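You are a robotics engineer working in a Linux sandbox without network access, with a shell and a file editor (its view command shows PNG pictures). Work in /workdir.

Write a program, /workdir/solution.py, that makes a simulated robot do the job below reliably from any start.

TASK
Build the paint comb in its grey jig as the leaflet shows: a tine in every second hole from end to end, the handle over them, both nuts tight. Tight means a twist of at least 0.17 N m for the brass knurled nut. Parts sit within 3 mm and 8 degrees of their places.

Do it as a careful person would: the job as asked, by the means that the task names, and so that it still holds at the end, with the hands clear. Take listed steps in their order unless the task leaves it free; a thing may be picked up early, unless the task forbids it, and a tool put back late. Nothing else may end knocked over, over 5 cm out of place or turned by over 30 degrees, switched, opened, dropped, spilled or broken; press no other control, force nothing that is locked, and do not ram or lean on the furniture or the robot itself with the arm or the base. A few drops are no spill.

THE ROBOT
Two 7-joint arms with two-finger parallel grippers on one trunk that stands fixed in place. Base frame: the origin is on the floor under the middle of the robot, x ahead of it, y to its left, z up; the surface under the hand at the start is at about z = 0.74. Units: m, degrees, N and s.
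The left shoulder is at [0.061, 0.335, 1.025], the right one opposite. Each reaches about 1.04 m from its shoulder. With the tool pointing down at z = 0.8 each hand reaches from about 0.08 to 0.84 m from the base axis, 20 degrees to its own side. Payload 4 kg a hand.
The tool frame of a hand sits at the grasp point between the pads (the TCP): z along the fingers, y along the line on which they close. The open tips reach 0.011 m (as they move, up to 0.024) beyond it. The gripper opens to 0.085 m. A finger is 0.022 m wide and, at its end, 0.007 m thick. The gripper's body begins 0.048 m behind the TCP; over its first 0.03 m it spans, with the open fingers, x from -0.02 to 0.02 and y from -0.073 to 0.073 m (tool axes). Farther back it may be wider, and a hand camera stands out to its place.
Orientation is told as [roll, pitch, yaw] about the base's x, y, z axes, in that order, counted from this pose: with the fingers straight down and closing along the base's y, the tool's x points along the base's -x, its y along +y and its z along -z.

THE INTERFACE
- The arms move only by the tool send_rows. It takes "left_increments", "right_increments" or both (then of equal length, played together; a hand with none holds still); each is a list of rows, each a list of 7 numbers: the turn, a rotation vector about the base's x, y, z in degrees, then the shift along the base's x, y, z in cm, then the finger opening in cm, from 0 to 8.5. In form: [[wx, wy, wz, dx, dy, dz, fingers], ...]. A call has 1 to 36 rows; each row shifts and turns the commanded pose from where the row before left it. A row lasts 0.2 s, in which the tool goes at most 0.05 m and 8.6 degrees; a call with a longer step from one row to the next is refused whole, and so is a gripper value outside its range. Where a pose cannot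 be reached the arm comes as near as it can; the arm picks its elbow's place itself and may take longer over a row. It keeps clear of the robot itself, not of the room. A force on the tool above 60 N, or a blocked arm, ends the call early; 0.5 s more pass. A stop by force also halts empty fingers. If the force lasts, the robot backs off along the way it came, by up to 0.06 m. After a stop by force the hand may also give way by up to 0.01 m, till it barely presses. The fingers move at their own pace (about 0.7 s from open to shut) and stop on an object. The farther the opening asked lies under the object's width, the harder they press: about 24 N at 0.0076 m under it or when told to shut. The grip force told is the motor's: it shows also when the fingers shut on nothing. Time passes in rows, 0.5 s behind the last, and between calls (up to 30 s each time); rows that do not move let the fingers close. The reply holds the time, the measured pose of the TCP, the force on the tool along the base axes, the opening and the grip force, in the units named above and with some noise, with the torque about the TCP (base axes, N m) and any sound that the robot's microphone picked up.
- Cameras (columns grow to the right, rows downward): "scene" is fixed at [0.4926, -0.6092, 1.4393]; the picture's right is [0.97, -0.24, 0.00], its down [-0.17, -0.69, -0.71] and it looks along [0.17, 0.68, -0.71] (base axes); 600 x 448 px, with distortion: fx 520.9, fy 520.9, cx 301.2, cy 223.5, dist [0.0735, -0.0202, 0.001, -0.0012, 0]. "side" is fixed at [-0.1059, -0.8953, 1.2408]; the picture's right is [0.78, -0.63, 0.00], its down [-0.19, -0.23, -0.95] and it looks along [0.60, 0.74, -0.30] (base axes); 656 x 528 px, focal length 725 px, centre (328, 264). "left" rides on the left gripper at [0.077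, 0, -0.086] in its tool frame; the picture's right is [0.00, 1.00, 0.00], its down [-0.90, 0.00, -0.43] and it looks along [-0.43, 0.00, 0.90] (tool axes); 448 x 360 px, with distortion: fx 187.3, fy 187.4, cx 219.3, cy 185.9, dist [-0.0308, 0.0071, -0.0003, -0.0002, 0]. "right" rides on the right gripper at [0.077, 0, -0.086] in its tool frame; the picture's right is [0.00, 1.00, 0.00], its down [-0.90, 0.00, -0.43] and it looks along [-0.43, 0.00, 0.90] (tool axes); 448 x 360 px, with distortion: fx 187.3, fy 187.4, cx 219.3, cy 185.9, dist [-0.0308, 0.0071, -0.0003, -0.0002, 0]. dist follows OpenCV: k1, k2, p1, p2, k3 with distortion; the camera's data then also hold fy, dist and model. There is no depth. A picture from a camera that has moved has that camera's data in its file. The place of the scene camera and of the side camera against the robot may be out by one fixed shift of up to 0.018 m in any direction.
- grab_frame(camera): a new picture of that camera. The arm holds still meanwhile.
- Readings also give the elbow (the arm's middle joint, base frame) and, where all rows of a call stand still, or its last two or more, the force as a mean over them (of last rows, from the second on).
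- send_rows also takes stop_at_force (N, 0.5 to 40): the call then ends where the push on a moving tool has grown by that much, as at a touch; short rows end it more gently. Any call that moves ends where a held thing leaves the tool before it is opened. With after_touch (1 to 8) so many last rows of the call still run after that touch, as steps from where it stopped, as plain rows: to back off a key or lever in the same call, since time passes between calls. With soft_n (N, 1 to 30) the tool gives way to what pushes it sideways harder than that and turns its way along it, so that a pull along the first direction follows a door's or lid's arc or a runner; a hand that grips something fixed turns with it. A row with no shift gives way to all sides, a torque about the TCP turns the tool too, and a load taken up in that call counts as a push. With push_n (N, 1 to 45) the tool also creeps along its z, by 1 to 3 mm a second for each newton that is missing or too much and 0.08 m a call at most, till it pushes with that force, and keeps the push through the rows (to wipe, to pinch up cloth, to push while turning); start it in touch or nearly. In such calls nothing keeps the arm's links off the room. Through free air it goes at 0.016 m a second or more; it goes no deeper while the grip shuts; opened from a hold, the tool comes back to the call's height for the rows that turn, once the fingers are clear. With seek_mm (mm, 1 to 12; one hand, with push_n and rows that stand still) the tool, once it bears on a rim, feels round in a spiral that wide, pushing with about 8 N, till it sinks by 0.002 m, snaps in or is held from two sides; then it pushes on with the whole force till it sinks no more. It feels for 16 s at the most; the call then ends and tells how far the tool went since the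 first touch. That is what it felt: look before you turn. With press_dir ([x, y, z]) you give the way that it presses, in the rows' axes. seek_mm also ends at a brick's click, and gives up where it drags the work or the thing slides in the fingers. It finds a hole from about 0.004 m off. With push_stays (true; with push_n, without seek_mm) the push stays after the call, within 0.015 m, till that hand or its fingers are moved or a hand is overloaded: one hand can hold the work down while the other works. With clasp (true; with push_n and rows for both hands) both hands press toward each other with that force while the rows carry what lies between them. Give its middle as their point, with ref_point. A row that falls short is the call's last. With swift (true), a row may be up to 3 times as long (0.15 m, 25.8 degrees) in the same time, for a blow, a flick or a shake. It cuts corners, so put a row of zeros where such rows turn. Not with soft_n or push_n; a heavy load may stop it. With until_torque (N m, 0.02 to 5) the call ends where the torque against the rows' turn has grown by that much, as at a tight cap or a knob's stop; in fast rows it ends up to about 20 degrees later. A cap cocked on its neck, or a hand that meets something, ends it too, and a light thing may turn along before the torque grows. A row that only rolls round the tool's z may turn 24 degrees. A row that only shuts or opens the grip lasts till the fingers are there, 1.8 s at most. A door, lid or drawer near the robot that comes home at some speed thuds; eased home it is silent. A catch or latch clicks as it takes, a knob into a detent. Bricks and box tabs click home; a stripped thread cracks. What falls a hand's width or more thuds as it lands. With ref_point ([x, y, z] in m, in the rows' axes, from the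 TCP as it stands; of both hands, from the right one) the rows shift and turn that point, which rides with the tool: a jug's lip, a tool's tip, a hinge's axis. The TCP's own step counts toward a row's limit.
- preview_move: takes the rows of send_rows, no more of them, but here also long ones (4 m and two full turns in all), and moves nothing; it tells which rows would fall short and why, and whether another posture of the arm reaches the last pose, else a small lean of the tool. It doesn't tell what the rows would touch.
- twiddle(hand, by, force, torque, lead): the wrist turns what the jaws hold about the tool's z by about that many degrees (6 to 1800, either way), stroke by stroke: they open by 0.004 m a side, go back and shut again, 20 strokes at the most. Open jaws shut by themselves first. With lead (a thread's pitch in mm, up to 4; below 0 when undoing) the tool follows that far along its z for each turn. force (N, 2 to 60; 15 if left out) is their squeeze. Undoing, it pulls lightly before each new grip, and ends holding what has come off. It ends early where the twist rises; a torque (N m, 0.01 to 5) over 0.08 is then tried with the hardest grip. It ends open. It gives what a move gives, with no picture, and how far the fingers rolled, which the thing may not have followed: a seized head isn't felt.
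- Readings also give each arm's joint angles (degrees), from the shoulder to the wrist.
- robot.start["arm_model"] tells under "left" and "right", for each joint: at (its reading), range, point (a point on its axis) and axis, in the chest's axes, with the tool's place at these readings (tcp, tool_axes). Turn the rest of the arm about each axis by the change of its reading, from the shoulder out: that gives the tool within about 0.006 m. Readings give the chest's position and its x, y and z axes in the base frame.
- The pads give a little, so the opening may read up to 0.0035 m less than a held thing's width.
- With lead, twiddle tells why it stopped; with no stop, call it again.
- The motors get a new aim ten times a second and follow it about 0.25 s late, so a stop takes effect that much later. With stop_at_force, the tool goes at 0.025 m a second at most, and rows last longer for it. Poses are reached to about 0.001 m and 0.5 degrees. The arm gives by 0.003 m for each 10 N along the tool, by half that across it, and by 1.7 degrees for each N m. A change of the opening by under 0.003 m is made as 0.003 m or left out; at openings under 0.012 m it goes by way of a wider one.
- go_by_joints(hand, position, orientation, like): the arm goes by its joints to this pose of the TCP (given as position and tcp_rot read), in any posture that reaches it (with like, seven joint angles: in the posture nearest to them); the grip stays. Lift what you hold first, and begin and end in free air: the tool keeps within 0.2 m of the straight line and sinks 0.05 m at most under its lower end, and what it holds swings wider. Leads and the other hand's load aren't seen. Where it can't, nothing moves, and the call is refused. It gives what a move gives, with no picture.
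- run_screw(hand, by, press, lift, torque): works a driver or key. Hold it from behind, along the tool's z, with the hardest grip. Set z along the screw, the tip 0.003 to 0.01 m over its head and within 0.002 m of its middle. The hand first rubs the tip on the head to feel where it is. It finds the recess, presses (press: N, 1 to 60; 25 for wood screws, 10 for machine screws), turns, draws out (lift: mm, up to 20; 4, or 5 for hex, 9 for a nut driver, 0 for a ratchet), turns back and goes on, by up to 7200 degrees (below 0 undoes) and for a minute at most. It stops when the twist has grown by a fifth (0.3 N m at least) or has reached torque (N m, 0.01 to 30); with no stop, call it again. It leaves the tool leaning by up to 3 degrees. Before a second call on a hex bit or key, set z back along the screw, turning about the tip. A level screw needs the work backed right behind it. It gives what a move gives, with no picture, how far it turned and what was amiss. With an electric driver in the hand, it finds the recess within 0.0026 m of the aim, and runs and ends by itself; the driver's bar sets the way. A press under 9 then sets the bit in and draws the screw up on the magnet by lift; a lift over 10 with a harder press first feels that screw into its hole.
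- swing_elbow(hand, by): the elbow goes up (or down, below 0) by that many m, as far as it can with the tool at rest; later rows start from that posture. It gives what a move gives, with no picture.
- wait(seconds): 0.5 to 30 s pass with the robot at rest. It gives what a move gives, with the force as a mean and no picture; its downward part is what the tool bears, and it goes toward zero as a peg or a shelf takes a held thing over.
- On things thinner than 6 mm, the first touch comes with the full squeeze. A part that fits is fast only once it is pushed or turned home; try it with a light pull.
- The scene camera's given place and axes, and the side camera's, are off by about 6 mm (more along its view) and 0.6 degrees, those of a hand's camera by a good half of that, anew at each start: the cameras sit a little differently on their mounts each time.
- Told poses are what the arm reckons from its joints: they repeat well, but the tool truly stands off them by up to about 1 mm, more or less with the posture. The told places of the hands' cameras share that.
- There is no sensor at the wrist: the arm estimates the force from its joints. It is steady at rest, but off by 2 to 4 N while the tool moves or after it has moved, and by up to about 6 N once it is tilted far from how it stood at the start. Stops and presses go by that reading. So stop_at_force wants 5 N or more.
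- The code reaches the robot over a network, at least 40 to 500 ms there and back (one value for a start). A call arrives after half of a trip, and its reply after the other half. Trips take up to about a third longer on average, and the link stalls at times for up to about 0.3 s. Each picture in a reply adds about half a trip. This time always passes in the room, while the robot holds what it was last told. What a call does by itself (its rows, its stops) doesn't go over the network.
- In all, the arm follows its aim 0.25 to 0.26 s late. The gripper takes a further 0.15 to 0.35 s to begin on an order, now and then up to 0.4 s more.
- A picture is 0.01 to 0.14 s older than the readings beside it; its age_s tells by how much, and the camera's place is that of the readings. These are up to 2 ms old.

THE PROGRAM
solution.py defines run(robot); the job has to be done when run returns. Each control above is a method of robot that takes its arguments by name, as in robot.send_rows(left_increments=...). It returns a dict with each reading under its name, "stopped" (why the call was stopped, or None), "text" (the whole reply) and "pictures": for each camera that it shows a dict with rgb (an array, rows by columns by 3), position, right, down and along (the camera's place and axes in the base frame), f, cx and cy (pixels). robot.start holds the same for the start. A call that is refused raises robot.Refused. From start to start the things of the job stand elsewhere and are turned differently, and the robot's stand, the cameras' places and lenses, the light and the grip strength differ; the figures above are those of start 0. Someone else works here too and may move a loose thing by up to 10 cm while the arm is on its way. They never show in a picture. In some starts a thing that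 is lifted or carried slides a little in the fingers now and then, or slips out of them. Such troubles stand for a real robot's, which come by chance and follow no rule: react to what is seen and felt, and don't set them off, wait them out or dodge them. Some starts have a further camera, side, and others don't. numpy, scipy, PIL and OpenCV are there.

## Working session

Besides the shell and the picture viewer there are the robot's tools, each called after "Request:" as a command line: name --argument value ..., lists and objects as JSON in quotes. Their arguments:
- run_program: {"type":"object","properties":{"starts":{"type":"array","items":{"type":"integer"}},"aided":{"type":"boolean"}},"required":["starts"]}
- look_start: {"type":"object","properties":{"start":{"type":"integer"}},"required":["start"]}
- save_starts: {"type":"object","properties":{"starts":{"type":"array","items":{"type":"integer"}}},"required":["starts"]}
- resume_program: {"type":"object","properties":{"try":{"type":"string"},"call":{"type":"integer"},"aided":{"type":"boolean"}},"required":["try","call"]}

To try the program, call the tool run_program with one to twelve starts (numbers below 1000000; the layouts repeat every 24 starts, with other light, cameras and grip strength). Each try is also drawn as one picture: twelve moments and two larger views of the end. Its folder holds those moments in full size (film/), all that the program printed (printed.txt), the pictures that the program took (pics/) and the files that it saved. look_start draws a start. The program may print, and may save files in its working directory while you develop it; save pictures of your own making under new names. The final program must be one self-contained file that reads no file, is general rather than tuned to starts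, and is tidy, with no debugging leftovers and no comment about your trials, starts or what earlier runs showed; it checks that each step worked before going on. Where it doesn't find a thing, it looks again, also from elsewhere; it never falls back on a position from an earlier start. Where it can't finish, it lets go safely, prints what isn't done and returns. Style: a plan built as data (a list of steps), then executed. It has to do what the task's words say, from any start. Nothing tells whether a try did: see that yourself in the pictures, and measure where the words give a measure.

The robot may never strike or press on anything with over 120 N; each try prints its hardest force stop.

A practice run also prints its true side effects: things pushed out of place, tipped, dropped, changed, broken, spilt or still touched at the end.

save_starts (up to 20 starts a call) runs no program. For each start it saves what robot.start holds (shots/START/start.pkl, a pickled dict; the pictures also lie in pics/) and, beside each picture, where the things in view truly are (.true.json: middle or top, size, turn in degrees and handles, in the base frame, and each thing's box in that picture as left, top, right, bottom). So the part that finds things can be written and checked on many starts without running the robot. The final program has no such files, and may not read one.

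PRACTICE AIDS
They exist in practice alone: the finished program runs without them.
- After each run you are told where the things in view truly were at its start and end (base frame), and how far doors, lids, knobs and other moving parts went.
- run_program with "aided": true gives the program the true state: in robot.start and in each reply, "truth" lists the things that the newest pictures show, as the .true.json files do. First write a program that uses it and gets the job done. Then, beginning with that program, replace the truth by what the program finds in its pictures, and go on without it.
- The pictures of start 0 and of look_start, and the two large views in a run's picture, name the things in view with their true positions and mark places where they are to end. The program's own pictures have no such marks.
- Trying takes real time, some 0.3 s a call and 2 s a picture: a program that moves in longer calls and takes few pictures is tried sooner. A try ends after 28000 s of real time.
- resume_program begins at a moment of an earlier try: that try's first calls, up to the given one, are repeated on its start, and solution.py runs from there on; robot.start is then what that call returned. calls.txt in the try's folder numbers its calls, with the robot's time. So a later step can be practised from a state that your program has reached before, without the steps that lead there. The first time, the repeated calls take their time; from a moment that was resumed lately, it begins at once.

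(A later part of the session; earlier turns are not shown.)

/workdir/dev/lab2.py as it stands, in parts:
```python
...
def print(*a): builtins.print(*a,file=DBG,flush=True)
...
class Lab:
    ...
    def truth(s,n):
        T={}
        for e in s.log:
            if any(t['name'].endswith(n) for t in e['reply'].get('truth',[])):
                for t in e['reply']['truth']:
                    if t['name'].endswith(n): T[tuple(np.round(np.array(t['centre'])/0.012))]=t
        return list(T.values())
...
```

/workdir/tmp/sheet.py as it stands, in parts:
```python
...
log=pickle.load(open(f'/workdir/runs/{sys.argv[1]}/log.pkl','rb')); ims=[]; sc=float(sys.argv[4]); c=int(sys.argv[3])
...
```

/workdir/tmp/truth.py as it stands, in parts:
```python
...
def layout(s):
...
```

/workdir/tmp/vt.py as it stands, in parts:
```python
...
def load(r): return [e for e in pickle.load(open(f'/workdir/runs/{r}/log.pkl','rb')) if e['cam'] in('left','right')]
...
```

```bash
cd /workdir; cat src/b_vis.py; cat tmp/vt.py; cat dev/lab2.py
```

```text
# ------------------------------------------------------------------ seeing

class View:
    """One picture of a hand's camera, with its colour classes and the part that the hand hides."""

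    def __init__(self, picture, hand_pose, opening, mount):
        u, _, vt = np.linalg.svd(np.array([picture["right"], picture["down"], picture["along"]], float).T)
        self.told = np.eye(4)
        self.told[:3, :3], self.told[:3, 3] = u @ vt, picture["position"]
        self.focal = np.array([picture["f"], picture.get("fy", picture["f"])])
        self.centre = np.array([picture["cx"], picture["cy"]])
        self.dist = np.array(picture.get("dist", np.zeros(5)), float)
        self.hand_pose = hand_pose
        self.remount(mount)
        self.rgb = cv2.GaussianBlur(np.asarray(picture["rgb"], np.float32), (0, 0), 0.6)
        self.grey = self.rgb.mean(2)
        self.open = np.ones(self.grey.shape, np.float32)
        for solid in finger_solids(opening):
            self.hide(apply(hand_pose, solid))
        self.tints = self._classify()

    def remount(self, mount):
        self.camera = self.told @ mount
        self.to_camera = inverse(self.camera)

    def _classify(self):
        """Colour classes from 0 to 1, judged against the grey of the table."""
        log = np.log(self.rgb + 4)
        shades = np.dstack([log[..., 0] - log[..., 1], log[..., 2] - log[..., 1], log.mean(2)])
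        red, blue, light = np.moveaxis(shades, 2, 0)
        table = (self.open > 0) & (abs(red) < 0.15) & (abs(blue - 0.05) < 0.14) & (light > 4.5) & (light < 5.45)
        if table.sum() > 500:
            red, blue, light = np.moveaxis(shades - np.median(shades[table], 0), 2, 0)
        else:
            red, blue, light = red, blue - 0.05, light - 5.0
        plain = ramp(abs(red) + abs(blue - 0.03), 0.30, 0.18)
        yellow = ramp(-blue - 1.6 * red, 0.12, 0.35) * ramp(red, -0.12, -0.02)
        return {"dark": ramp(light, -0.15, -0.55) * plain,
                "beech": ramp(red, 0.19, 0.26) * (1 - yellow),
                "teal": ramp(red, -0.08, -0.35) * ramp(blue - 0.3 * red, -0.08, 0.04),
                "green": ramp(red, 0.05, -0.30) * ramp(blue - 0.3 * red, -0.03, -0.12),
                "brass": np.maximum(yellow, ramp(light, 0.33, 0.45) * ramp(red, 0.14, 0.08))}

    def project(self, points):
        local = apply(self.to_camera, points)
        depth = np.maximum(local[..., 2], 0.005)
        x, y = np.clip(local[..., 0] / depth, -9, 9), np.clip(local[..., 1] / depth, -9, 9)
        k1, k2, p1, p2, k3 = self.dist
        r = np.minimum(x * x + y * y, 3.0)
        scale = 1 + r * (k1 + r * (k2 + r * k3))
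        return np.stack([x * scale + 2 * p1 * x * y + p2 * (r + 2 * x * x),
                         y * scale + 2 * p2 * x * y + p1 * (r + 2 * y * y)], -1) * self.focal + self.centre

    def hide(self, solid):
        """Leaves out the part of the picture that a convex solid covers."""
        hull = cv2.convexHull(np.round(self.project(solid)).astype(np.int32))
        cv2.fillConvexPoly(self.open, hull, 0.0)
        cv2.polylines(self.open, [hull], True, 0.0, 3)

    @staticmethod
    def sample(image, pixels):
        pixels = np.asarray(pixels, np.float32)
        flat = pixels.reshape(len(pixels), -1, 2)
        values = cv2.remap(np.asarray(image, np.float32), flat[..., 0], flat[..., 1], cv2.INTER_LINEAR)
        return values.reshape(pixels.shape[:-1] + image.shape[2:])

    def shows(self, pixels):
        return self.sample(self.open, pixels) > 0.99


@dataclass
class Marks:
    """Points of a model, each measured in the picture along one direction."""
    points: np.ndarray
    directions: np.ndarray
    places: np.ndarray
    spread: float             # pixels
    expected: int             # how many the picture should have shown
    share: float              # the part of the model that is in view

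    def misses(self, view, pose):
        return (view.project(apply(pose, self.points)) * self.directions).sum(1) - self.places

    def agreement(self, view, pose):
        return np.sum(abs(self.misses(view, pose)) < 1.2) / max(self.expected, 1)


def outline(view, model, pose):
    """Points on the model's silhouette and the outward directions there."""
    hulls = []
    for solid in model.solids:
        pixels = view.project(apply(pose, solid))
        order = cv2.convexHull(pixels.astype(np.float32), returnPoints=False).ravel()
        corners, pixels = solid[order], pixels[order]
        sides = np.roll(pixels, -1, 0) - pixels
        lengths = np.linalg.norm(sides, axis=1) + 1e-9
        hulls.append((corners, pixels, np.c_[sides[:, 1], -sides[:, 0]] / lengths[:, None], lengths))
    points, directions = [], []
    for corners, _, normals, lengths in hulls:
        counts = np.clip(np.round(lengths / 2.5), 1, 80).astype(int)
        side = np.repeat(np.arange(len(counts)), counts)
        along = np.concatenate([(np.arange(n) + 0.5) / n for n in counts])[:, None]
        points.append(corners[side] * (1 - along) + np.roll(corners, -1, 0)[side] * along)
        directions.append(normals[side])
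    points, directions = np.vstack(points), np.vstack(directions)
    beyond = view.project(apply(pose, points)) + 0.7 * directions
    free = np.ones(len(points), bool)
    for _, pixels, normals, _ in hulls:
        free &= (beyond @ normals.T - (pixels * normals).sum(1)).max(1) > 0
    return points[free], directions[free]


def edge_marks(view, model, pose, reach):
    """Finds the model's silhouette within reach pixels of where the pose puts it."""
    points, directions = outline(view, model, pose)
    steps = np.arange(-reach - 2.5, reach + 2.6, 0.5)
    pixels = view.project(apply(pose, points))
    lines = pixels[:, None] + steps[None, :, None] * directions[:, None]
    colour, tint, shown = view.sample(view.rgb, lines), view.sample(view.tints[model.tint], lines), view.shows(lines)
    slope = np.zeros(tint.shape)
    slope[:, 1:-1] = np.linalg.norm(colour[:, 2:] - colour[:, :-2], axis=2)
    leaving = np.zeros(tint.shape)
    leaving[:, 4:-4] = np.clip(tint[:, :-8] - tint[:, 8:], 0, 0.7) * (shown[:, :-8] & shown[:, 8:])
    merit = np.sqrt(slope) * leaving * np.exp(-0.5 * (steps / (reach + 0.5)) ** 2)
    best = merit[:, 5:-5].argmax(1) + 5
    rows = np.arange(len(points))
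    window = best[:, None] + np.arange(-3, 4)
    peak = slope[rows[:, None], window]
    weights = np.maximum(peak - 0.6 * peak.max(1, keepdims=True), 0) + 1e-9
    offsets = (weights * steps[window]).sum(1) / weights.sum(1)
    middle = len(steps) // 2
    in_view = shown[:, middle - 4] & shown[:, middle + 4]
    found = (leaving[rows, best] > 0.3) & in_view
    places = (pixels * directions).sum(1) + offsets
    return Marks(points[found], directions[found], places[found], 0.5, in_view.sum(), in_view.mean())


def hole_marks(view, model, pose, reach):
    """Finds the model's holes, as dark spots, within reach pixels of where the pose puts them."""
    points, places, expected = [], [], 0
    for hole in model.holes:
        centre = apply(pose, hole)
        pixel = view.project(centre)
        radius = view.focal[0] * model.bore / 2 / max(apply(view.to_camera, centre)[2], 0.05)
        size = int(reach + 1.7 * radius + 3)
        grid = np.dstack(np.meshgrid(np.arange(-size, size + 1), np.arange(-size, size + 1))) + np.round(pixel)
        distance = np.linalg.norm(grid - pixel, axis=2)
        if not view.shows(grid)[distance < radius + 2].all():
            continue
        expected += 1
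        grey = view.sample(view.grey, grid)
        darkest = np.where(distance <= reach, cv2.GaussianBlur(grey, (0, 0), 0.6 * radius), np.inf).argmin()
        spot = grid.reshape(-1, 2)[darkest]
        for _ in range(2):
            distance = np.linalg.norm(grid - spot, axis=2)
            core, ring = distance < 1.2 * radius + 1.2, abs(distance - 1.3 * radius - 2) < 1
            around = np.median(grey[ring])
            depth = around - grey[core].min()
            weights = ramp(around - grey, 0.25 * depth, 0.6 * depth + 1e-6) * core + 1e-9
            spot = (weights[..., None] * grid).sum((0, 1)) / weights.sum()
        if depth > 0.16 * around and np.percentile(grey[ring], 15) > around - 0.6 * depth:
            points += [hole, hole]
            places += list(spot)
    return Marks(np.reshape(points, (-1, 3)), np.tile(np.eye(2), (len(points) // 2, 1)), np.array(places),
                 0.15, 2 * expected, expected / max(len(model.holes), 1))


def solve(misses, leeway):
    """Robust least squares for a step whose parts are each expected to lie within their leeway."""
    leeway = np.asarray(leeway, float)
    free = np.flatnonzero(leeway)
    step = np.zeros(len(leeway))
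    error = misses(step)
    slopes = np.array([(misses(np.eye(len(step))[k] * 1e-5) - error) / 1e-5 * leeway[k] for k in free]).T
    scaled = np.zeros(len(free))
    for tolerance in (20, 8, 4, 2, 2, 2):
        weights = 1 / (1 + ((error + slopes @ scaled) / tolerance) ** 2)
        scaled = -np.linalg.solve(slopes.T @ (weights[:, None] * slopes) + np.eye(len(free)),
                                  slopes.T @ (weights * error))
    step[free] = scaled * leeway[free]
    return step


def leeway(x, y, z, roll=0.0, lean=0.0, yaw=0.0):
    """How far a pose may be out along and about its own axes, in millimetres and degrees."""
    return np.r_[np.array([x, y, z]) / 1000, np.radians([roll, lean, yaw])]


def fit(view, model, pose, freedom, finder=edge_marks, reaches=(6, 3, 2, 1.5)):
    """Draws a pose onto the picture. Returns the pose, how well it agrees, and the marks used."""
    for reach in reaches:
        marks = finder(view, model, pose, reach)
        if len(marks.points) < 2:
            return pose, 0.0, marks
        pose = pose @ nudge(solve(lambda step: marks.misses(view, pose @ nudge(step)) / marks.spread, freedom))
    return pose, marks.agreement(view, pose) * min(1.0, marks.share / 0.4), marks


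def candidates(view, model, level, around, radius, most):
    """Level poses, best first, where the model's plan covers a patch of its own colour."""
    length, width, height = model.plan
    cell = 0.003 if length > 0.1 else 0.0015
    count = fft.next_fast_len(int((2 * radius + length + 0.03) / cell))
    axis = (np.arange(count) - count // 2) * cell
    x, y = np.meshgrid(axis, axis)
    pixels = view.project(np.dstack([x + around[0], y + around[1], np.full(x.shape, level + height)]))
    evidence = (view.sample(view.tints[model.tint], pixels) - 0.4) * view.shows(pixels)
    spectrum = fft.rfft2(evidence.astype(np.float32))
    best, yaws = np.full(x.shape, -1.0), np.zeros(x.shape)
    for yaw in np.arange(0, 180, 4) if length > width else [0]:
        c, s = np.cos(np.radians(yaw)), np.sin(np.radians(yaw))
        outside = (np.maximum(abs(c * x + s * y) - length / 2, abs(c * y - s * x) - width / 2)
                   if length > width else np.hypot(x, y) - width / 2)
        inner, band = outside < 0, (outside > 0.003) & (outside < 0.003 + min(0.012, width / 2))
        kernel = fft.ifftshift(inner / inner.sum() - band / band.sum()).astype(np.float32)
        score = fft.irfft2(spectrum * fft.rfft2(kernel), x.shape)
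        yaws[score > best] = yaw
        best = np.maximum(best, score)
    best[np.hypot(x, y) > radius] = -1
    poses = []
    while len(poses) < most and best.max() > 0.25:
        k = np.unravel_index(best.argmax(), best.shape)
        poses.append(frame((x[k] + around[0], y[k] + around[1], level), yaws[k]))
        best[np.hypot(x - x[k], y - y[k]) < max(0.015, length / 3)] = -1
    return poses


def adjust_mount(mount, sightings):
    """Finds how a camera sits on its hand from things that it saw from several sides.

    Each sighting is a model, its pose, that pose's freedom, a finder and the views.
    Returns the mount, the things' poses and the typical miss in pixels.
    """
    poses = [pose for _, pose, *_ in sightings]
    for reach in (None, 3, 2, 1.5):
        seen = [(k, view, finder(view, model, own if reach is None else poses[k], reach or 2))
                for k, (model, _, _, finder, views) in enumerate(sightings) for view, own in views]
        seen = [entry for entry in seen if len(entry[2].points)]

        def misses(step, scaled=True):
            for view in {view for _, view, _ in seen}:
                view.remount(mount @ nudge(step[:6]))
            moved = [pose @ nudge(step[6 + 6 * k:12 + 6 * k]) for k, pose in enumerate(poses)]
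            return np.concatenate([marks.misses(view, moved[k]) / (marks.spread if scaled else 1)
                                   for k, view, marks in seen])

        for _ in range(2):
            step = solve(misses, np.concatenate([leeway(5, 5, 5, 0.5, 0.5, 0.5)] + [s[2] for s in sightings]))
            left = misses(step, scaled=False)
            mount = mount @ nudge(step[:6])
            poses = [pose @ nudge(step[6 + 6 * k:12 + 6 * k]) for k, pose in enumerate(poses)]
    return mount, poses, float(np.percentile(abs(left), 75))


import sys,glob,pickle,time
exec(open('/workdir/src/a_geo.py').read()+open('/workdir/src/b_vis.py').read())
np.set_printoptions(precision=2,suppress=True,linewidth=190)
def hpose(st,h): r=st[h+'_tcp_rot']; return frame(st[h+'_position'],r[2],-r[1],r[0])
def mkview(e,mount=np.eye(4)):
    h=e['cam']; return View(e['reply']['pictures'][h],hpose(e['last'],h),e['last'][h+'_grip_width'],mount)
def load(r): return [e for e in pickle.load(open(f'/workdir/runs/{r}/log.pkl','rb')) if e['cam'] in('left','right')]
def grid(ims,c):
    while len(ims)%c: ims=ims+[ims[0]*0]
    return np.vstack([np.hstack(ims[i:i+c]) for i in range(0,len(ims),c)])
def draw(v,items=(),s=1,mask=True):
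    im=cv2.resize(v.rgb[:,:,::-1].astype(np.uint8),None,fx=s,fy=s,interpolation=cv2.INTER_CUBIC).copy()
    if mask:
        o=cv2.resize(v.open,None,fx=s,fy=s,interpolation=cv2.INTER_NEAREST); im[cv2.morphologyEx(o,cv2.MORPH_GRADIENT,np.ones((2,2)))>0]=(255,0,255)
    for m,T,*t in items:
        P,_=outline(v,m,T)
        for q in (v.project(apply(T,np.vstack([P,m.holes])))+.5)*s-.5: cv2.circle(im,tuple(np.round(q).astype(int).tolist()),0,(0,0,255),-1)
        if t: cv2.putText(im,t[0],tuple((v.project(T[:3,3])*s+6).astype(int).tolist()),0,.4,(255,0,0),1)
    return im
def truths(e,n): return [t for t in e['reply'].get('truth',[]) if t['name'].endswith(n)]
import numpy as np, pickle, builtins
DBG=open('debug.txt','w')
def print(*a): builtins.print(*a,file=DBG,flush=True)
from scipy.spatial.transform import Rotation as Rot
R0=np.diag([-1.,1,-1])
SH={'left':np.array([.061,.335,1.025]),'right':np.array([.061,-.335,1.025])}
def tool(yaw,lean=0,roll=0): return Rot.from_euler('xyz',[roll,-lean,yaw],degrees=True).as_matrix()@R0
class Arm:
    def __init__(s,lab,h):
        s.lab=lab; s.h=h; s.g=min(8.5,100*lab.last[h+'_grip_width'])
        s.cp=s.p; r=lab.last[h+'_tcp_rot']; j7=lab.last[h+'_joint angles'][6]
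        y=r[2]; est=(150-j7) if h=='left' else j7-135
        y+=360*round((est-y)/360)
        s.ca=np.array([y,-r[1],r[0]],float)
    @property
    def p(s): return np.array(s.lab.last[s.h+'_position'])
    @property
    def ang(s):
        r=s.lab.last[s.h+'_tcp_rot']
        return np.array([s.ca[0]+(r[2]-s.ca[0]+180)%360-180,-r[1],r[0]])
    def rows(s,p,yaw=None,lean=0,roll=0,g=None,step=0.045):
        if g is not None: s.g=g
        p=np.round(np.array(p,float),3); a0=s.ca; a1=np.round(np.array([a0[0] if yaw is None else yaw,lean,roll],float)*2)/2; d=p-s.cp
        n=int(max(1,np.ceil(np.linalg.norm(d)/step),np.ceil(np.linalg.norm(a1-a0)/8.4)))
        Rs=[tool(*(a0+(a1-a0)*k/n)) for k in range(n+1)]
        s.cp=p; s.ca=a1
        return [[*Rot.from_matrix(Rs[k+1]@Rs[k].T).as_rotvec(degrees=True),*(d*100/n),s.g] for k in range(n)]
    def still(s,n=1): return [[0]*6+[s.g]]*n
    def send(s,rows,say=True,**kw):
        for k in range(0,len(rows),36):
            r=s.lab.last=s.lab.r.send_rows(**{s.h+'_increments':[[float(x) for x in q] for q in rows[k:k+36]]},**kw)
            if r['stopped']: break
        if say: s.say()
        if r['stopped'] or np.abs(s.p-s.cp).max()>0.002 or np.abs(s.ang-s.ca).max()>1.2: s.sync()
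        return r
    def sync(s): s.cp=s.p; s.ca=s.ang
    def say(s,tag=''):
        r=s.lab.last;h=s.h
        extra=[l for l in r['text'].split('\n') if not l.startswith(('left','right','chest','t:'))]
        print(tag,h[0],r['t'],r[h+'_position'],r[h+'_tcp_rot'],'e',np.round((s.p-s.cp)*1e3,1),np.round(s.ang-s.ca,1),'F',r.get(h+'_mean force',r[h+'_ft_force']),'T',r[h+'_torque'],'w',r[h+'_grip_width'],r[h+'_grasp_force'],'j',r[h+'_joint angles'][3:],[e[:160] for e in extra] or '')
    def go(s,p,yaw=None,lean=0,roll=0,g=None,step=0.045,**kw):
        return s.send(s.rows(p,yaw,lean,roll,g,step),**kw)
    def grip(s,g):
        s.g=g; return s.send(s.still(1))
    def look(s,tag='',cam=None):
        r=s.lab.r.grab_frame(camera=cam or s.h)
        s.lab.log.append(dict(tag=tag,cam=cam or s.h,reply=r,last=s.lab.last))
        return r
    def bearing(s,p): d=np.array(p[:2])-SH[s.h][:2]; return np.degrees(np.arctan2(d[1],d[0]))
    def lean(s,p):
        d=np.hypot(*(np.array(p[:2])-SH[s.h][:2]))
        for a in range(0,80):
            r=np.radians(a)
            if np.hypot(d-.3095*np.sin(r),p[2]+.3095*np.cos(r)-1.025)<.715: return a
class Lab:
    def __init__(s,robot):
        s.r=robot; s.last=robot.start; s.log=[dict(tag='start',cam=None,reply=robot.start,last=robot.start)]; s.L=Arm(s,'left'); s.R=Arm(s,'right')
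    def both(s,a,b):
        n=max(len(a),len(b)); a=a+s.L.still(n-len(a)); b=b+s.R.still(n-len(b))
        s.last=s.r.send_rows(left_increments=[[float(x) for x in q] for q in a],right_increments=[[float(x) for x in q] for q in b])
        s.L.say(); s.R.say()
    def truth(s,n):
        T={}
        for e in s.log:
            if any(t['name'].endswith(n) for t in e['reply'].get('truth',[])):
                for t in e['reply']['truth']:
                    if t['name'].endswith(n): T[tuple(np.round(np.array(t['centre'])/0.012))]=t
        return list(T.values())
    def save(s): pickle.dump(s.log,open('log.pkl','wb'))
def run(robot):
    lab=Lab(robot)
    try: exp(lab,lab.L,lab.R)
    finally: lab.save()
```

View /workdir/start0/pics/000_scene.png

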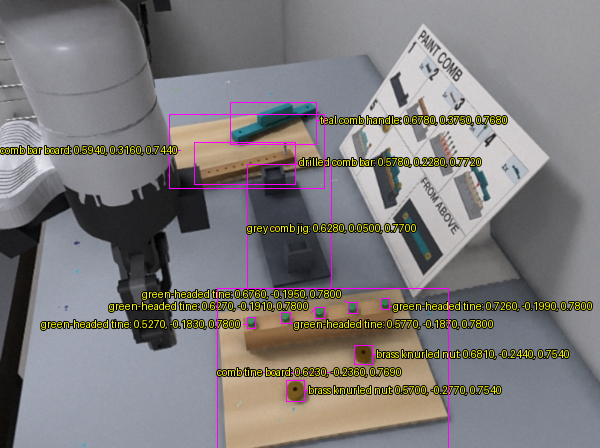

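```bash
cd /workdir; cat tmp/truth.py; cat tmp/t2.py; cat tmp/sheet.py; cat dev/d2.py; python - <<'E'
exec(open('tmp/truth.py').read())
for s in range(24):
    L=layout(s)
    if s==0: print(type(L)); print(L)
    break
E
```

```text
import pickle, json, numpy as np
def layout(s):
    s%=24
    T={}
    for c in ('scene','left','right','side'):
        try: L=json.load(open(f'/workdir/shots/{s}/pics/000_{c}.true.json'))['things']
        except FileNotFoundError: continue
        for t in L: T[(t['name'],tuple(t['centre']))]=t
    o={}
    for t in T.values(): o.setdefault({'grey comb jig':'jig','drilled comb bar':'bar','green-headed tine':'tine','teal comb handle':'handle','brass knurled nut':'nut','comb tine board':'tboard','comb bar board':'bboard','comb leaflet':'leaflet'}[t['name']],[]).append(t)
    return o
exec(open('/workdir/tmp/vt.py').read())
# coarse finding in survey views
ims=[]; t0=time.time()
F={JIG:leeway(15,15,0,0,0,5),BAR:leeway(15,15,3,0,1,5),HANDLE:leeway(15,15,3,0,1,5),TINE:leeway(5,5,0),NUT:leeway(5,5,0),RACK:leeway(15,15,0,0,0,5)}
for r in sorted(glob.glob('/workdir/runs/01[23]_*')):
    L=load(r.split('/')[-1])[:2]
    for e in L:
        v=mkview(e); items=[]; out=[]
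        for m,lev,n,name in ((JIG,TABLE,2,'jig'),(BAR,BOARD,2,'drilled comb bar'),(HANDLE,BOARD,2,'handle')) if e['cam']=='left' else ((JIG,TABLE,2,'jig'),(RACK,BOARD,2,'tine'),(TINE,RACK_TOP,9,'tine'),(NUT,BOARD,5,'nut')):
            for T in candidates(v,m,lev,(.64,v.camera[1,3]),.36 if m.plan[0]>.1 else .28,n):
                T2,q,mk=fit(v,m,T,F[m]); tr=truths(e,name); d=min([np.hypot(*(np.array(t['centre'][:2])-T2[:2,3])) for t in tr]+[9])
                out.append(f'{m.name[0]}{q:.2f}'+(f'/{d*1e3:.0f}' if d<.03 else '!')); items.append((m,T2,f'{q:.2f}'))
        print(r[-11:],e['cam'][0],' '.join(out)); ims.append(draw(v,items))
print(time.time()-t0)
cv2.imwrite('/workdir/tmp/a.png',grid(ims[:12],4))
import sys,pickle,cv2,numpy as np,re
# sheet.py run regex cols scale [out] [from] [to]
log=pickle.load(open(f'/workdir/runs/{sys.argv[1]}/log.pkl','rb')); ims=[]; sc=float(sys.argv[4]); c=int(sys.argv[3])
for i,e in enumerate(log):
    if e['cam'] in('left','right') and re.search(sys.argv[2],e['tag']):
        im=cv2.resize(e['reply']['pictures'][e['cam']]['rgb'][:,:,::-1].copy(),None,fx=sc,fy=sc,interpolation=cv2.INTER_CUBIC)
        cv2.putText(im,f"{i} {e['tag']}",(5,18),0,0.6,(0,0,255),1); ims.append(im)
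if len(sys.argv)>6: ims=ims[int(sys.argv[6]):int(sys.argv[7])]
while len(ims)%c: ims.append(ims[0]*0)
cv2.imwrite(sys.argv[5] if len(sys.argv)>5 else '/workdir/tmp/a.png',np.vstack([np.hstack(ims[i:i+c]) for i in range(0,len(ims),c)]))
def exp(lab,L,R):
    lab.both(L.rows([.60,.36,1.05],20)+L.still(1),R.rows([.58,-.15,1.05],0)+R.still(1))
    L.look('survey'); R.look('survey'); L.look('survey','scene')
    jig=lab.truth('jig')[0]; bar=lab.truth('drilled comb bar')[0]; hd=lab.truth('handle')[0]
    R.go([.50,-.33,1.05],0)
    def yawof(a,lo): return lo+(a-lo)%180
    def jignow():
        for e in lab.log[::-1]:
            for t in e['reply'].get('truth',[]):
                if t['name'].endswith('jig'): return t
    def go(A,*a,**k): A.send(A.rows(*a,**k)+A.still(2))
    for o,tag in ((hd,'handle'),(bar,'bar')):
        c=o['centre']; go(L,[c[0],c[1],.87],yawof(o['yaw'],L.bearing(c)+20),g=5); L.look(tag)
    L.g=8.5
    for yaw,z,back in ((30,.90,.0),(120,.97,.02),(210,.90,.0),(300,.97,.02)):
        c=np.array(jignow()['centre']); r=np.radians(yaw); p=np.array([c[0]+back*np.cos(r),c[1]+back*np.sin(r),z])
        while L.lean(p): p[0]-=.005
        go(L,p,yaw); L.look('jig')
    L.go([.50,.42,1.0],180)
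    tines=sorted(t['centre'] for t in lab.truth('tine')); nuts=[t['centre'] for t in lab.truth('nut')]
    c=np.array(tines[2])+[0,-.02,0]; j7=lab.last['right_joint angles'][6]; sg=-1 if j7>0 else 1
    for yaw,z in ((0,.89),(90,.95),(180,.89),(270,.95)):
        p=np.array([c[0],c[1],z])
        while R.lean(p): p[0]-=.005
        go(R,p,sg*yaw); R.look('rack')
    for t in nuts:
        p=np.array([t[0],t[1],.85]); go(R,p,sg*270,-R.lean(p),g=4); R.look('nut')
<class 'dict'>
{'jig': [{'name': 'grey comb jig', 'centre': [0.628, 0.05, 0.77], 'size': [0.27, 0.1, 0.061], 'yaw': -90.0, 'tilt': 0, 'foot_top_z': [0.74, 0.801], 'box': [246, 274, 383, 354]}], 'bar': [{'name': 'drilled comb bar', 'centre': [0.578, 0.228, 0.772], 'size': [0.22, 0.028, 0.047], 'yaw': -173.0, 'tilt': 0, 'foot_top_z': [0.749, 0.796], 'box': [182, 264, 271, 316]}], 'tine': [{'name': 'green-headed tine', 'centre': [0.527, -0.183, 0.78], 'size': [0.013, 0.013, 0.059], 'yaw': -94.0, 'tilt': 0, 'foot_top_z': [0.751, 0.81], 'box': [349, 342, 359, 353]}, {'name': 'green-headed tine', 'centre': [0.577, -0.187, 0.78], 'size': [0.013, 0.013, 0.059], 'yaw': -94.0, 'tilt': 0, 'foot_top_z': [0.751, 0.81], 'box': [377, 335, 386, 344]}, {'name': 'green-headed tine', 'centre': [0.627, -0.191, 0.78], 'size': [0.013, 0.013, 0.059], 'yaw': -94.0, 'tilt': 0, 'foot_top_z': [0.751, 0.81], 'box': [403, 327, 411, 337]}, {'name': 'green-headed tine', 'centre': [0.676, -0.195, 0.78], 'size': [0.013, 0.013, 0.059], 'yaw': -94.0, 'tilt': 0, 'foot_top_z': [0.751, 0.81], 'box': [427, 320, 436, 329]}, {'name': 'green-headed tine', 'centre': [0.726, -0.199, 0.78], 'size': [0.013, 0.013, 0.059], 'yaw': -94.0, 'tilt': 0, 'foot_top_z': [0.751, 0.81], 'box': [451, 313, 459, 322]}], 'handle': [{'name': 'teal comb handle', 'centre': [0.678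, 0.375, 0.768], 'size': [0.22, 0.028, 0.045], 'yaw': -156.0, 'tilt': 3, 'foot_top_z': [0.74, 0.795], 'box': [201, 247, 269, 285]}], 'nut': [{'name': 'brass knurled nut', 'centre': [0.57, -0.277, 0.754], 'size': [0.025, 0.025, 0.011], 'yaw': -94.0, 'tilt': 0, 'foot_top_z': [0.749, 0.76], 'box': [412, 386, 429, 401]}, {'name': 'brass knurled nut', 'centre': [0.681, -0.244, 0.754], 'size': [0.025, 0.025, 0.011], 'yaw': 54.0, 'tilt': 0, 'foot_top_z': [0.749, 0.76], 'box': [448, 357, 464, 370]}], 'tboard': [{'name': 'comb tine board', 'centre': [0.623, -0.236, 0.769], 'size': [0.22, 0.3, 0.059], 'yaw': -94.0, 'tilt': 0, 'foot_top_z': [0.74, 0.799], 'box': [302, 318, 550, 444]}], 'bboard': [{'name': 'comb bar board', 'centre': [0.594, 0.316, 0.744], 'size': [0.22, 0.3, 0.009], 'yaw': -88.0, 'tilt': 0, 'foot_top_z': [0.74, 0.749], 'box': [125, 262, 309, 323]}]}
```

```bash
cd /workdir; python - <<'E'
exec(open('tmp/truth.py').read())
def f(t): return '(%.2f,%.2f,%d)'%(t['centre'][0],t['centre'][1],t['yaw'])
for s in range(24):
    L=layout(s); T=sorted(t['centre'] for t in L['tine'])
    lf=L.get('leaflet')
    print(s,'J',f(L['jig'][0]),'B',f(L['bar'][0]),'H',f(L['handle'][0]),'T(%.2f,%.2f)-(%.2f,%.2f)'%(*T[0][:2],*T[-1][:2]),len(T),'N',' '.join('(%.2f,%.2f)'%tuple(t['centre'][:2]) for t in L['nut']),'Lf',f(lf[0]) if lf else '')
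E
cat tmp/reach2.py | head -40
```

```text
0 J (0.63,0.05,-90) B (0.58,0.23,-173) H (0.68,0.38,-156) T(0.53,-0.18)-(0.73,-0.20) 5 N (0.57,-0.28) (0.68,-0.24) Lf 
1 J (0.68,0.15,-90) B (0.66,0.42,-13) H (0.61,0.57,-176) T(0.57,-0.10)-(0.77,-0.10) 5 N (0.62,-0.17) (0.71,-0.06) Lf 
2 J (0.68,0.15,-90) B (0.68,0.40,-10) H (0.69,0.54,164) T(0.58,-0.13)-(0.78,-0.13) 5 N (0.63,-0.22) (0.73,-0.21) Lf (0.94,0.16,-89)
3 J (0.62,0.04,-173) B (0.61,0.32,168) H (0.57,0.49,46) T(0.53,-0.15)-(0.73,-0.15) 5 N (0.58,-0.12) (0.68,-0.21) Lf 
4 J (0.73,0.10,-90) B (0.74,0.28,180) H (0.68,0.52,-39) T(0.62,-0.17)-(0.82,-0.19) 5 N (0.67,-0.27) (0.77,-0.27) Lf 
5 J (0.67,0.07,166) B (0.63,0.35,172) H (0.66,0.54,177) T(0.58,-0.10)-(0.78,-0.10) 5 N (0.63,-0.20) (0.74,-0.06) Lf 
6 J (0.63,0.08,-148) B (0.61,0.29,147) H (0.69,0.40,-3) T(0.53,-0.15)-(0.73,-0.15) 5 N (0.58,-0.11) (0.68,-0.24) Lf (0.90,0.09,-91)
7 J (0.73,0.10,-90) B (0.73,0.30,-6) H (0.68,0.49,-29) T(0.62,-0.15)-(0.82,-0.18) 5 N (0.67,-0.21) (0.77,-0.23) Lf 
8 J (0.68,0.16,21) B (0.67,0.47,-1) H (0.65,0.55,-25) T(0.57,-0.07)-(0.78,-0.08) 5 N (0.62,-0.15) (0.73,-0.14) Lf 
9 J (0.68,0.25,-90) B (0.65,0.49,0) H (0.68,0.62,-169) T(0.58,-0.01)-(0.78,-0.01) 5 N (0.63,-0.08) (0.73,-0.10) Lf (0.94,0.25,-90)
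10 J (0.68,0.07,-177) B (0.61,0.38,108) H (0.76,0.47,89) T(0.56,-0.07)-(0.77,-0.07) 5 N (0.61,-0.17) (0.71,-0.12) Lf 
11 J (0.68,0.10,-90) B (0.68,0.38,1) H (0.63,0.48,3) T(0.57,-0.18)-(0.77,-0.17) 5 N (0.62,-0.22) (0.71,-0.11) Lf 
12 J (0.63,0.10,-90) B (0.58,0.33,28) H (0.58,0.52,-93) T(0.53,-0.15)-(0.73,-0.15) 5 N (0.58,-0.12) (0.67,-0.12) Lf 
13 J (0.63,0.05,-90) B (0.57,0.32,9) H (0.62,0.43,-13) T(0.53,-0.19)-(0.73,-0.20) 5 N (0.58,-0.28) (0.67,-0.24) Lf 
14 J (0.68,0.15,-90) B (0.68,0.42,2) H (0.62,0.57,-143) T(0.57,-0.12)-(0.77,-0.13) 5 N (0.62,-0.03) (0.71,-0.22) Lf 
15 J (0.68,0.15,-90) B (0.68,0.55,-25) H (0.63,0.39,9) T(0.57,-0.09)-(0.77,-0.08) 5 N (0.62,-0.18) (0.72,-0.17) Lf 
16 J (0.63,0.15,-90) B (0.57,0.41,-164) H (0.59,0.49,3) T(0.53,-0.15)-(0.73,-0.14) 5 N (0.57,-0.19) (0.68,-0.21) Lf (0.88,0.16,-92)
17 J (0.63,0.25,-90) B (0.56,0.54,179) H (0.59,0.60,177) T(0.55,-0.05)-(0.75,-0.05) 5 N (0.60,-0.14) (0.70,-0.14) Lf (0.89,0.26,-92)
18 J (0.68,0.05,-90) B (0.62,0.31,-11) H (0.65,0.44,-148) T(0.57,-0.18)-(0.77,-0.18) 5 N (0.62,-0.27) (0.72,-0.22) Lf 
19 J (0.63,0.20,-90) B (0.59,0.40,18) H (0.57,0.56,-55) T(0.53,-0.06)-(0.73,-0.06) 5 N (0.58,-0.14) (0.67,-0.01) Lf 
20 J (0.68,0.20,-90) B (0.69,0.40,21) H (0.67,0.57,-156) T(0.57,-0.09)-(0.77,-0.08) 5 N (0.62,-0.17) (0.72,-0.17) Lf 
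21 J (0.63,0.15,-90) B (0.65,0.33,-7) H (0.64,0.57,-112) T(0.53,-0.09)-(0.73,-0.09) 5 N (0.58,-0.05) (0.69,-0.15) Lf 
22 J (0.67,0.17,165) B (0.68,0.45,-9) H (0.64,0.63,71) T(0.57,-0.04)-(0.77,-0.05) 5 N (0.62,-0.13) (0.72,-0.14) Lf 
23 J (0.73,0.15,-90) B (0.68,0.38,6) H (0.71,0.56,75) T(0.63,-0.13)-(0.83,-0.14) 5 N (0.68,-0.23) (0.78,-0.23) Lf 
import sys; sys.path.insert(0,'/workdir/tmp')
from truth import *
SH={'l':np.array([.061,.335,1.025]),'r':np.array([.061,-.335,1.025])}
def lean(h,p,z):
    d=np.hypot(*(np.array(p[:2])-SH[h][:2]))
    for a in range(0,80):
        r=np.radians(a)
        if np.hypot(d-.3095*np.sin(r),z+.3095*np.cos(r)-1.025)<.72: return a
    return 99
for s in range(24):
    o=layout(s); j=o['jig'][0]; 
    T=sorted([t['centre'] for t in o['tine']])
    print(s,'jig',j['centre'][:2],j.get('turn',j.get('yaw')),'L',[lean('l',t,.88) for t in T],'R',[lean('r',t,.88) for t in T],'nuts L',[lean('l',t['centre'],.80) for t in o['nut']],'R',[lean('r',t['centre'],.8) for t in o['nut']],'bar',lean('l',o['bar'][0]['centre'],.84),'hd',lean('l',o['handle'][0]['centre'],.85))
print(layout(4)['bar'],layout(21)['bar'],layout(0)['jig'],layout(0)['leaflet'],sep='\n')
```

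```bash
cd /workdir; python - <<'E'
import pickle,numpy as np
s=pickle.load(open('shots/0/start.pkl','rb'))
print(s.keys())
import pprint
pprint.pprint(s['arm_model'],width=200,compact=True)
E
python - <<'E'
import pickle,numpy as np
for k in range(24):
    s=pickle.load(open(f'/workdir/shots/{k}/start.pkl','rb'))
    print(k,s['left_position'],s['left_joint angles'],s['right_position'],s['right_joint angles'],s['chest position'])
E
```

```text
dict_keys(['stopped', 'text', 't', 'left_position', 'left_tcp_rot', 'left_ft_force', 'left_torque', 'left_grip_width', 'left_grasp_force', 'left_joint angles', 'left_elbow', 'right_position', 'right_tcp_rot', 'right_ft_force', 'right_torque', 'right_grip_width', 'right_grasp_force', 'right_joint angles', 'right_elbow', 'chest position', 'chest axes', 'pictures', 'arm_model'])
{'left': {'at': [6.44, 19.51, -29.69, 84.66, 9.72, 78.42, 143.35],
          'axis': [[0.0, 0.0, -1.0], [0.1122, 0.9937, 0.0], [0.3318, -0.0375, 0.9426], [0.5613, 0.8109, -0.1654], [0.7858, -0.5849, -0.201], [0.5971, 0.8021, 0.0], [-0.0002, 0.0002, -1.0]],
          'point': [[0.06, 0.33, -0.1284], [0.0606, 0.3353, 0.0], [0.1311, 0.3338, 0.1983], [0.1973, 0.3207, 0.3977], [0.3575, 0.1937, 0.3568], [0.4407, 0.1316, 0.3355], [0.4405, 0.1314, 0.1681]],
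          'range': [[-175.0, 175.0], [-126.0, 126.0], [-175.0, 175.0], [2.0, 145.0], [-175.0, 175.0], [-117.0, 117.0], [-175.0, 175.0]],
          'slides': [False, False, False, False, False, False, False],
          'tcp': [0.4405, 0.1315, 0.026],
          'tool_axes': [[-1.0, 0.0002, 0.0002], [0.0002, 1.0, 0.0002], [-0.0002, 0.0002, -1.0]]},
 'right': {'at': [-51.17, 34.41, -89.82, 89.32, 34.42, 90.44, 141.69],
           'axis': [[0.0, 0.0, 1.0], [0.779, 0.627, 0.0], [-0.3543, 0.4402, -0.825], [-0.5149, 0.6446, 0.5651], [-0.7848, -0.6198, -0.0081], [-0.6198, 0.7848, -0.0001], [-0.0003, -0.0001, 1.0]],
           'point': [[0.06, -0.33, -0.1284], [0.0558, -0.3334, 0.0], [0.1254, -0.43, 0.1736], [0.1967, -0.5185, 0.3507], [0.3569, -0.3852, 0.356], [0.44, -0.3194, 0.3569], [0.4399, -0.3193, 0.1894]],
           'range': [[-175.0, 175.0], [-126.0, 126.0], [-175.0, 175.0], [2.0, 145.0], [-175.0, 175.0], [-117.0, 117.0], [-175.0, 175.0]],
           'slides': [False, False, False, False, False, False, False],
           'tcp': [0.4399, -0.3192, 0.0474],
           'tool_axes': [[-1.0, 0.0002, -0.0003], [0.0002, 1.0, 0.0001], [0.0003, 0.0001, -1.0]]}}
0 [0.4404, 0.1315, 1.0508] [6.4, 19.5, -29.7, 84.7, 9.7, 78.4, 143.3] [0.44, -0.3191, 1.0722] [-51.2, 34.4, -89.8, 89.3, 34.4, 90.4, 141.7] [-0.0, -0.0, 1.0247]
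1 [0.4316, 0.1601, 1.0676] [-10.5, 20.1, -49.5, 85.4, 15.3, 81.6, 140.3] [0.4746, -0.2652, 1.0489] [-36.5, 35.1, -78.6, 86.0, 34.4, 86.7, 138.0] [0.0001, -0.0002, 1.0248]
2 [0.5224, 0.1495, 1.002] [0.1, 32.0, -36.2, 77.5, 18.9, 76.4, 143.5] [0.4842, -0.2477, 1.015] [-30.4, 33.6, -68.3, 88.5, 31.5, 79.4, 139.5] [-0.0001, 0.0, 1.0248]
3 [0.4393, 0.1354, 1.064] [8.9, 18.1, -25.4, 83.3, 7.8, 80.3, 145.5] [0.4908, -0.2342, 1.0636] [-27.0, 31.9, -67.8, 80.0, 29.3, 87.1, 141.1] [0.0, -0.0001, 1.0247]
4 [0.4373, 0.1417, 1.0952] [6.1, 17.2, -28.5, 79.2, 8.1, 85.6, 145.8] [0.4843, -0.2463, 1.0336] [-30.4, 33.2, -69.7, 85.8, 31.1, 82.6, 139.8] [0.0001, 0.0, 1.0248]
5 [0.4473, 0.1059, 1.0689] [13.2, 20.9, -24.9, 78.5, 8.7, 82.4, 142.2] [0.4892, -0.2375, 1.0064] [-25.3, 31.4, -60.0, 88.3, 27.7, 76.4, 142.2] [0.0001, -0.0001, 1.0249]
6 [0.5244, 0.1424, 0.9947] [0.6, 33.2, -36.9, 77.4, 19.7, 75.8, 142.2] [0.4954, -0.2251, 1.0168] [-24.5, 33.6, -63.9, 85.4, 30.4, 79.8, 139.0] [-0.0, 0.0, 1.0245]
7 [0.4518, 0.0857, 1.0894] [18.9, 22.1, -20.3, 72.4, 7.5, 86.8, 141.7] [0.5332, -0.3299, 1.0059] [-36.2, 39.3, -66.6, 81.6, 35.9, 82.1, 149.8] [0.0, -0.0, 1.0247]
8 [0.5103, 0.1859, 1.0466] [-6.3, 27.8, -39.7, 76.5, 17.7, 81.8, 147.4] [0.4786, -0.2577, 1.0163] [-33.0, 33.5, -70.3, 89.6, 31.9, 79.6, 139.9] [0.0001, 0.0, 1.0247]
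9 [0.5328, 0.2388, 0.993] [-25.8, 43.9, -71.8, 81.5, 41.6, 83.7, 134.9] [0.5208, -0.1544, 0.991] [-3.4, 33.3, -41.1, 79.6, 21.8, 75.0, 141.4] [-0.0, -0.0002, 1.0248]
10 [0.4969, 0.2196, 1.0453] [-8.2, 23.4, -33.7, 81.2, 13.0, 79.2, 154.2] [0.484, -0.2479, 1.0129] [-30.4, 33.7, -68.3, 88.8, 31.7, 79.1, 139.4] [-0.0002, -0.0002, 1.0249]
11 [0.4523, 0.0826, 1.0698] [18.1, 22.8, -21.8, 75.2, 8.3, 83.5, 140.7] [0.4578, -0.2926, 1.0942] [-42.6, 29.5, -79.1, 82.5, 29.0, 91.2, 145.8] [-0.0001, -0.0001, 1.0247]
12 [0.4398, 0.1332, 1.0745] [-2.7, 21.3, -43.9, 81.1, 14.6, 83.3, 139.1] [0.4854, -0.3147, 1.0334] [-40.3, 31.9, -69.3, 87.2, 30.0, 81.7, 149.5] [-0.0, 0.0, 1.0248]
13 [0.4465, 0.111, 1.0967] [12.9, 20.0, -24.8, 74.7, 8.2, 87.0, 143.2] [0.4589, -0.29, 1.0216] [-43.2, 39.4, -85.9, 93.0, 39.4, 85.2, 134.6] [-0.0001, -0.0002, 1.0247]
14 [0.5114, 0.1835, 0.998] [-12.5, 33.7, -51.7, 82.4, 26.6, 76.6, 139.5] [0.4835, -0.2487, 1.0087] [-29.7, 32.6, -65.7, 89.5, 30.2, 77.6, 140.8] [0.0, -0.0, 1.0248]
15 [0.4932, 0.2272, 1.0003] [-11.6, 25.3, -36.9, 88.3, 15.6, 71.6, 152.4] [0.5035, -0.2045, 1.0274] [-15.0, 29.8, -50.3, 81.4, 22.9, 79.4, 144.3] [0.0001, 0.0002, 1.0248]
16 [0.5029, 0.2059, 1.0569] [-11.6, 26.6, -43.8, 77.5, 18.2, 82.9, 148.5] [0.4821, -0.2511, 1.0757] [-30.8, 30.7, -70.1, 80.2, 28.7, 88.6, 142.9] [-0.0001, -0.0001, 1.0247]
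17 [0.5021, 0.2077, 1.0134] [-12.8, 28.4, -44.6, 83.8, 20.2, 75.9, 146.7] [0.5218, -0.1502, 1.0191] [-1.8, 32.2, -40.1, 75.4, 20.4, 79.7, 142.6] [0.0002, 0.0001, 1.0247]
18 [0.5308, 0.1149, 0.9993] [7.7, 33.8, -30.1, 73.3, 16.6, 77.2, 142.9] [0.5074, -0.3685, 0.996] [39.4, 36.8, 76.0, 90.7, -36.1, 81.0, -140.2] [0.0, 0.0001, 1.0248]
19 [0.4933, 0.2269, 1.0549] [-6.5, 21.6, -29.2, 81.0, 10.4, 80.1, 157.3] [0.5189, -0.1601, 1.0086] [-4.5, 32.3, -42.4, 78.2, 21.6, 77.7, 142.1] [0.0001, -0.0, 1.0249]
20 [0.5082, 0.1924, 1.013] [-7.0, 28.3, -38.3, 81.9, 17.6, 75.9, 147.7] [0.4779, -0.2587, 1.0315] [-33.5, 32.8, -71.3, 87.7, 31.2, 81.9, 140.6] [-0.0, -0.0, 1.0247]
21 [0.4829, 0.2495, 1.0728] [-4.2, 17.9, -20.9, 81.3, 6.4, 81.9, 163.3] [0.4054, -0.2173, 1.0946] [-36.2, 19.7, -74.5, 88.6, 19.0, 86.1, 141.4] [-0.0, 0.0, 1.0248]
22 [0.4799, 0.2554, 1.061] [-7.5, 18.1, -24.3, 83.8, 7.5, 79.7, 162.8] [0.4351, -0.149, 1.0494] [-2.7, 19.4, -39.5, 87.1, 12.5, 77.9, 142.2] [0.0002, 0.0, 1.0249]
23 [0.4274, 0.1703, 1.0593] [2.5, 14.8, -27.1, 88.7, 6.8, 78.2, 149.7] [0.485, -0.2458, 0.9992] [-29.2, 33.7, -65.9, 90.3, 31.4, 76.6, 139.4] [-0.0001, -0.0, 1.0247]
```

```bash
cd /workdir; for r in 007 008 009 010 011; do echo == $r; wc -l runs/${r}_start1/calls.txt; tail -3 runs/${r}_start1/calls.txt | cut -c1-200; done; ls runs/011_start1; cat dev/e8.py; cut -c1-330 runs/011_start1/printed.txt | tail -25
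```

```text
== 007
69 runs/007_start1/calls.txt
67 113.5 s grab_frame
68 171.3 s twiddle
69 171.5 s grab_frame
== 008
90 runs/008_start1/calls.txt
88 163.5 s send_rows
89 163.7 s grab_frame
90 165.5 s send_rows
== 009
78 runs/009_start1/calls.txt
76 138.5 s grab_frame
77 140.3 s send_rows
78 140.4 s grab_frame
== 010
102 runs/010_start1/calls.txt
100 193.9 s send_rows
101 195.6 s send_rows
102 195.8 s grab_frame
== 011
131 runs/011_start1/calls.txt
129 270.1 s grab_frame
130 278.2 s send_rows
131 279.7 s send_rows
calls.txt
film
film.png
log.pkl
pics
printed.txt
solution.py
def exp(lab,L,R):
    L.g=3.3; L.yaw=0; G=2.2
    L.send([[0]*6+[3.3]]+[[0,0,24,0,0,0.025,3.3]]*13)
    for k in range(5):
        r=L.send([[0]*6+[G]]+[[0,0,-24,0,0,-0.0066,G]]*13+[[0]*6+[3.3]]+[[0,0,24,0,0,0,3.3]]*13,until_torque=0.35)
        if r['stopped']: break
        L.look('back')
    for k in range(3):
        L.send([[0]*6+[G]])
        for j in range(15):
            r=L.send([[0,0,-10,0,0,0,G]]*2+[[0]*6+[G]]*1)
            if L.ang[0]<20 or 'heard' in r['text']: break
        L.send([[0]*6+[3.3]]); L.look('open')
        if 'heard' in r['text'] or r['left_torque'][2]>0.25: break
        L.go(L.p,312)
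 l 231.1 [0.6788, 0.2457, 0.8511] [0.0, -0.1, -176.0] F [-1.1, 0.4, 3.2] T [-0.29, -0.22, 0.05] w 0.0245 18.3 j4,7 61.5 23.2 
 l 232.4 [0.6788, 0.2454, 0.8511] [-0.1, -0.2, 163.8] F [0.6, -0.6, 2.8] T [-0.36, -0.17, 0.09] w 0.0241 18.6 j4,7 61.3 43.0 
 l 233.7 [0.6786, 0.245, 0.8511] [-0.2, -0.1, 143.8] F [-1.6, -0.3, 5.7] T [-0.32, -0.3, 0.03] w 0.0241 18.0 j4,7 61.7 63.0 
 l 235.0 [0.6784, 0.2448, 0.8511] [-0.2, -0.2, 123.5] F [0.0, -0.1, 5.0] T [-0.4, -0.04, 0.09] w 0.0241 18.3 j4,7 61.7 83.1 
 l 236.3 [0.6781, 0.2447, 0.8511] [-0.1, -0.1, 103.5] F [-1.2, -1.8, 4.4] T [-0.28, 0.24, 0.06] w 0.0241 17.7 j4,7 61.9 103.0 
 l 237.6 [0.6781, 0.2447, 0.8509] [0.0, -0.1, 83.7] F [-0.3, -2.0, 3.9] T [-0.01, 0.2, -0.01] w 0.0241 18.1 j4,7 61.9 122.5 
 l 239.3 [0.678, 0.2447, 0.8507] [-0.1, -0.2, 83.6] F [0.79, -0.33, 0.59] T [-0.02, 0.18, -0.04] w 0.0335 0.1 j4,7 62.0 122.7 
go [0.678  0.2447 0.8507] it0 l 246.5 [0.6786, 0.2468, 0.8504] [0.0, 0.1, -47.6] F [-1.24, 1.08, 2.72] T [-0.25, 0.0, 0.11] w 0.0335 0.1 j4,7 61.7 -104.5 
 l 248.0 [0.6781, 0.2457, 0.851] [0.0, 0.0, -47.7] F [-1.64, 0.69, 3.76] T [-0.16, -0.08, -0.05] w 0.0248 16.7 j4,7 61.8 -104.5 
 l 249.3 [0.6782, 0.2458, 0.851] [0.0, 0.0, -67.6] F [-1.7, 0.1, 2.9] T [0.0, -0.24, 0.1] w 0.0248 17.4 j4,7 61.9 -84.6 
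 l 250.7 [0.6783, 0.2457, 0.8509] [0.0, 0.0, -87.6] F [-0.8, 1.5, 3.1] T [-0.31, -0.07, 0.14] w 0.0248 17.1 j4,7 61.8 -64.6 
 l 252.5 [0.6787, 0.2461, 0.8511] [0.0, 0.0, -107.4] F [0.0, 2.9, 2.6] T [-0.44, -0.14, 0.23] w 0.0245 17.5 j4,7 61.8 -44.9 
 l 253.8 [0.6789, 0.2458, 0.8511] [0.0, 0.0, -127.8] F [-1.1, -0.3, 5.1] T [0.0, -0.11, -0.04] w 0.0248 19.1 j4,7 61.5 -24.7 
 l 255.1 [0.679, 0.2457, 0.8511] [0.0, 0.0, -147.9] F [-0.5, 0.0, 3.4] T [-0.3, -0.36, 0.13] w 0.0248 17.6 j4,7 61.6 -4.6 
 l 256.4 [0.6784, 0.2454, 0.8511] [0.0, 0.0, -167.9] F [-1.4, 0.5, 4.1] T [0.07, -0.11, 0.0] w 0.0245 17.7 j4,7 61.7 15.2 
 l 257.7 [0.6783, 0.2454, 0.851] [0.0, 0.0, 172.5] F [1.0, -2.2, 2.7] T [-0.01, 0.05, 0.09] w 0.0248 18.9 j4,7 61.8 34.8 
 l 259.0 [0.6783, 0.2455, 0.8511] [0.0, -0.1, 152.2] F [-1.2, 1.1, 3.5] T [-0.29, -0.22, 0.09] w 0.0245 17.2 j4,7 61.7 54.8 
 l 260.3 [0.6783, 0.2455, 0.8511] [0.0, 0.0, 132.1] F [-1.7, 1.0, 3.8] T [-0.24, -0.3, 0.04] w 0.0248 18.3 j4,7 61.8 74.8 
 l 261.6 [0.6781, 0.2459, 0.8511] [0.0, 0.0, 112.5] F [-1.4, 2.0, 3.1] T [-0.27, -0.33, 0.17] w 0.0248 19.1 j4,7 61.9 94.4 
 l 262.9 [0.6783, 0.245, 0.851] [-0.2, 0.1, 92.1] F [-0.2, -0.7, 3.5] T [-0.27, -0.12, 0.08] w 0.0241 17.0 j4,7 62.1 114.5 
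 l 264.2 [0.6783, 0.246, 0.8511] [-0.2, -0.1, 72.3] F [-0.9, 0.2, 2.5] T [-0.03, -0.3, 0.1] w 0.0248 18.5 j4,7 62.2 134.1 
 l 265.5 [0.6779, 0.2451, 0.8511] [-0.1, -0.1, 52.2] F [-2.2, -1.4, 2.7] T [-0.16, -0.1, 0.14] w 0.0245 16.8 j4,7 62.1 153.7 
 l 266.8 [0.6783, 0.2454, 0.851] [0.0, 0.0, 32.1] F [0.9, 0.0, 5.7] T [-0.29, 0.19, 0.06] w 0.0248 18.0 j4,7 61.7 173.2 
 l 268.6 [0.6787, 0.2457, 0.8509] [0.1, -0.3, 12.4] F [-1.7, 0.8, 2.5] T [-0.34, -0.21, 0.23] w 0.0248 18.4 j4,7 61.2 175.0 
 l 269.9 [0.6789, 0.247, 0.85] [0.1, -0.3, 12.2] F [-1.08, 1.46, 2.75] T [-0.23, 0.0, 0.08] w 0.0328 0.1 j4,7 61.3 175.3 
```

```bash
cd /workdir; python tmp/sheet.py 007_start1 'barover|barin|tineover|tinein0|handleover|handlein|nutover|nutheld' 4 0.9; python - <<'E'
import pickle
L=pickle.load(open('/workdir/runs/007_start1/log.pkl','rb'))
print([(i,e['tag']) for i,e in enumerate(L) if e['cam']])
E
```

```text
[(0, 'barheld'), (1, 'barover'), (2, 'barin'), (3, 'bardone'), (4, 'tineover'), (5, 'tinein0'), (6, 'tinein1'), (7, 'tinein2'), (8, 'tinein3'), (9, 'tinedone'), (10, 'handleheld'), (11, 'handleover'), (12, 'handlein'), (13, 'handledone'), (14, 'nutheld'), (15, 'nutover'), (16, 'nuton'), (17, 'nutturned')]
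```

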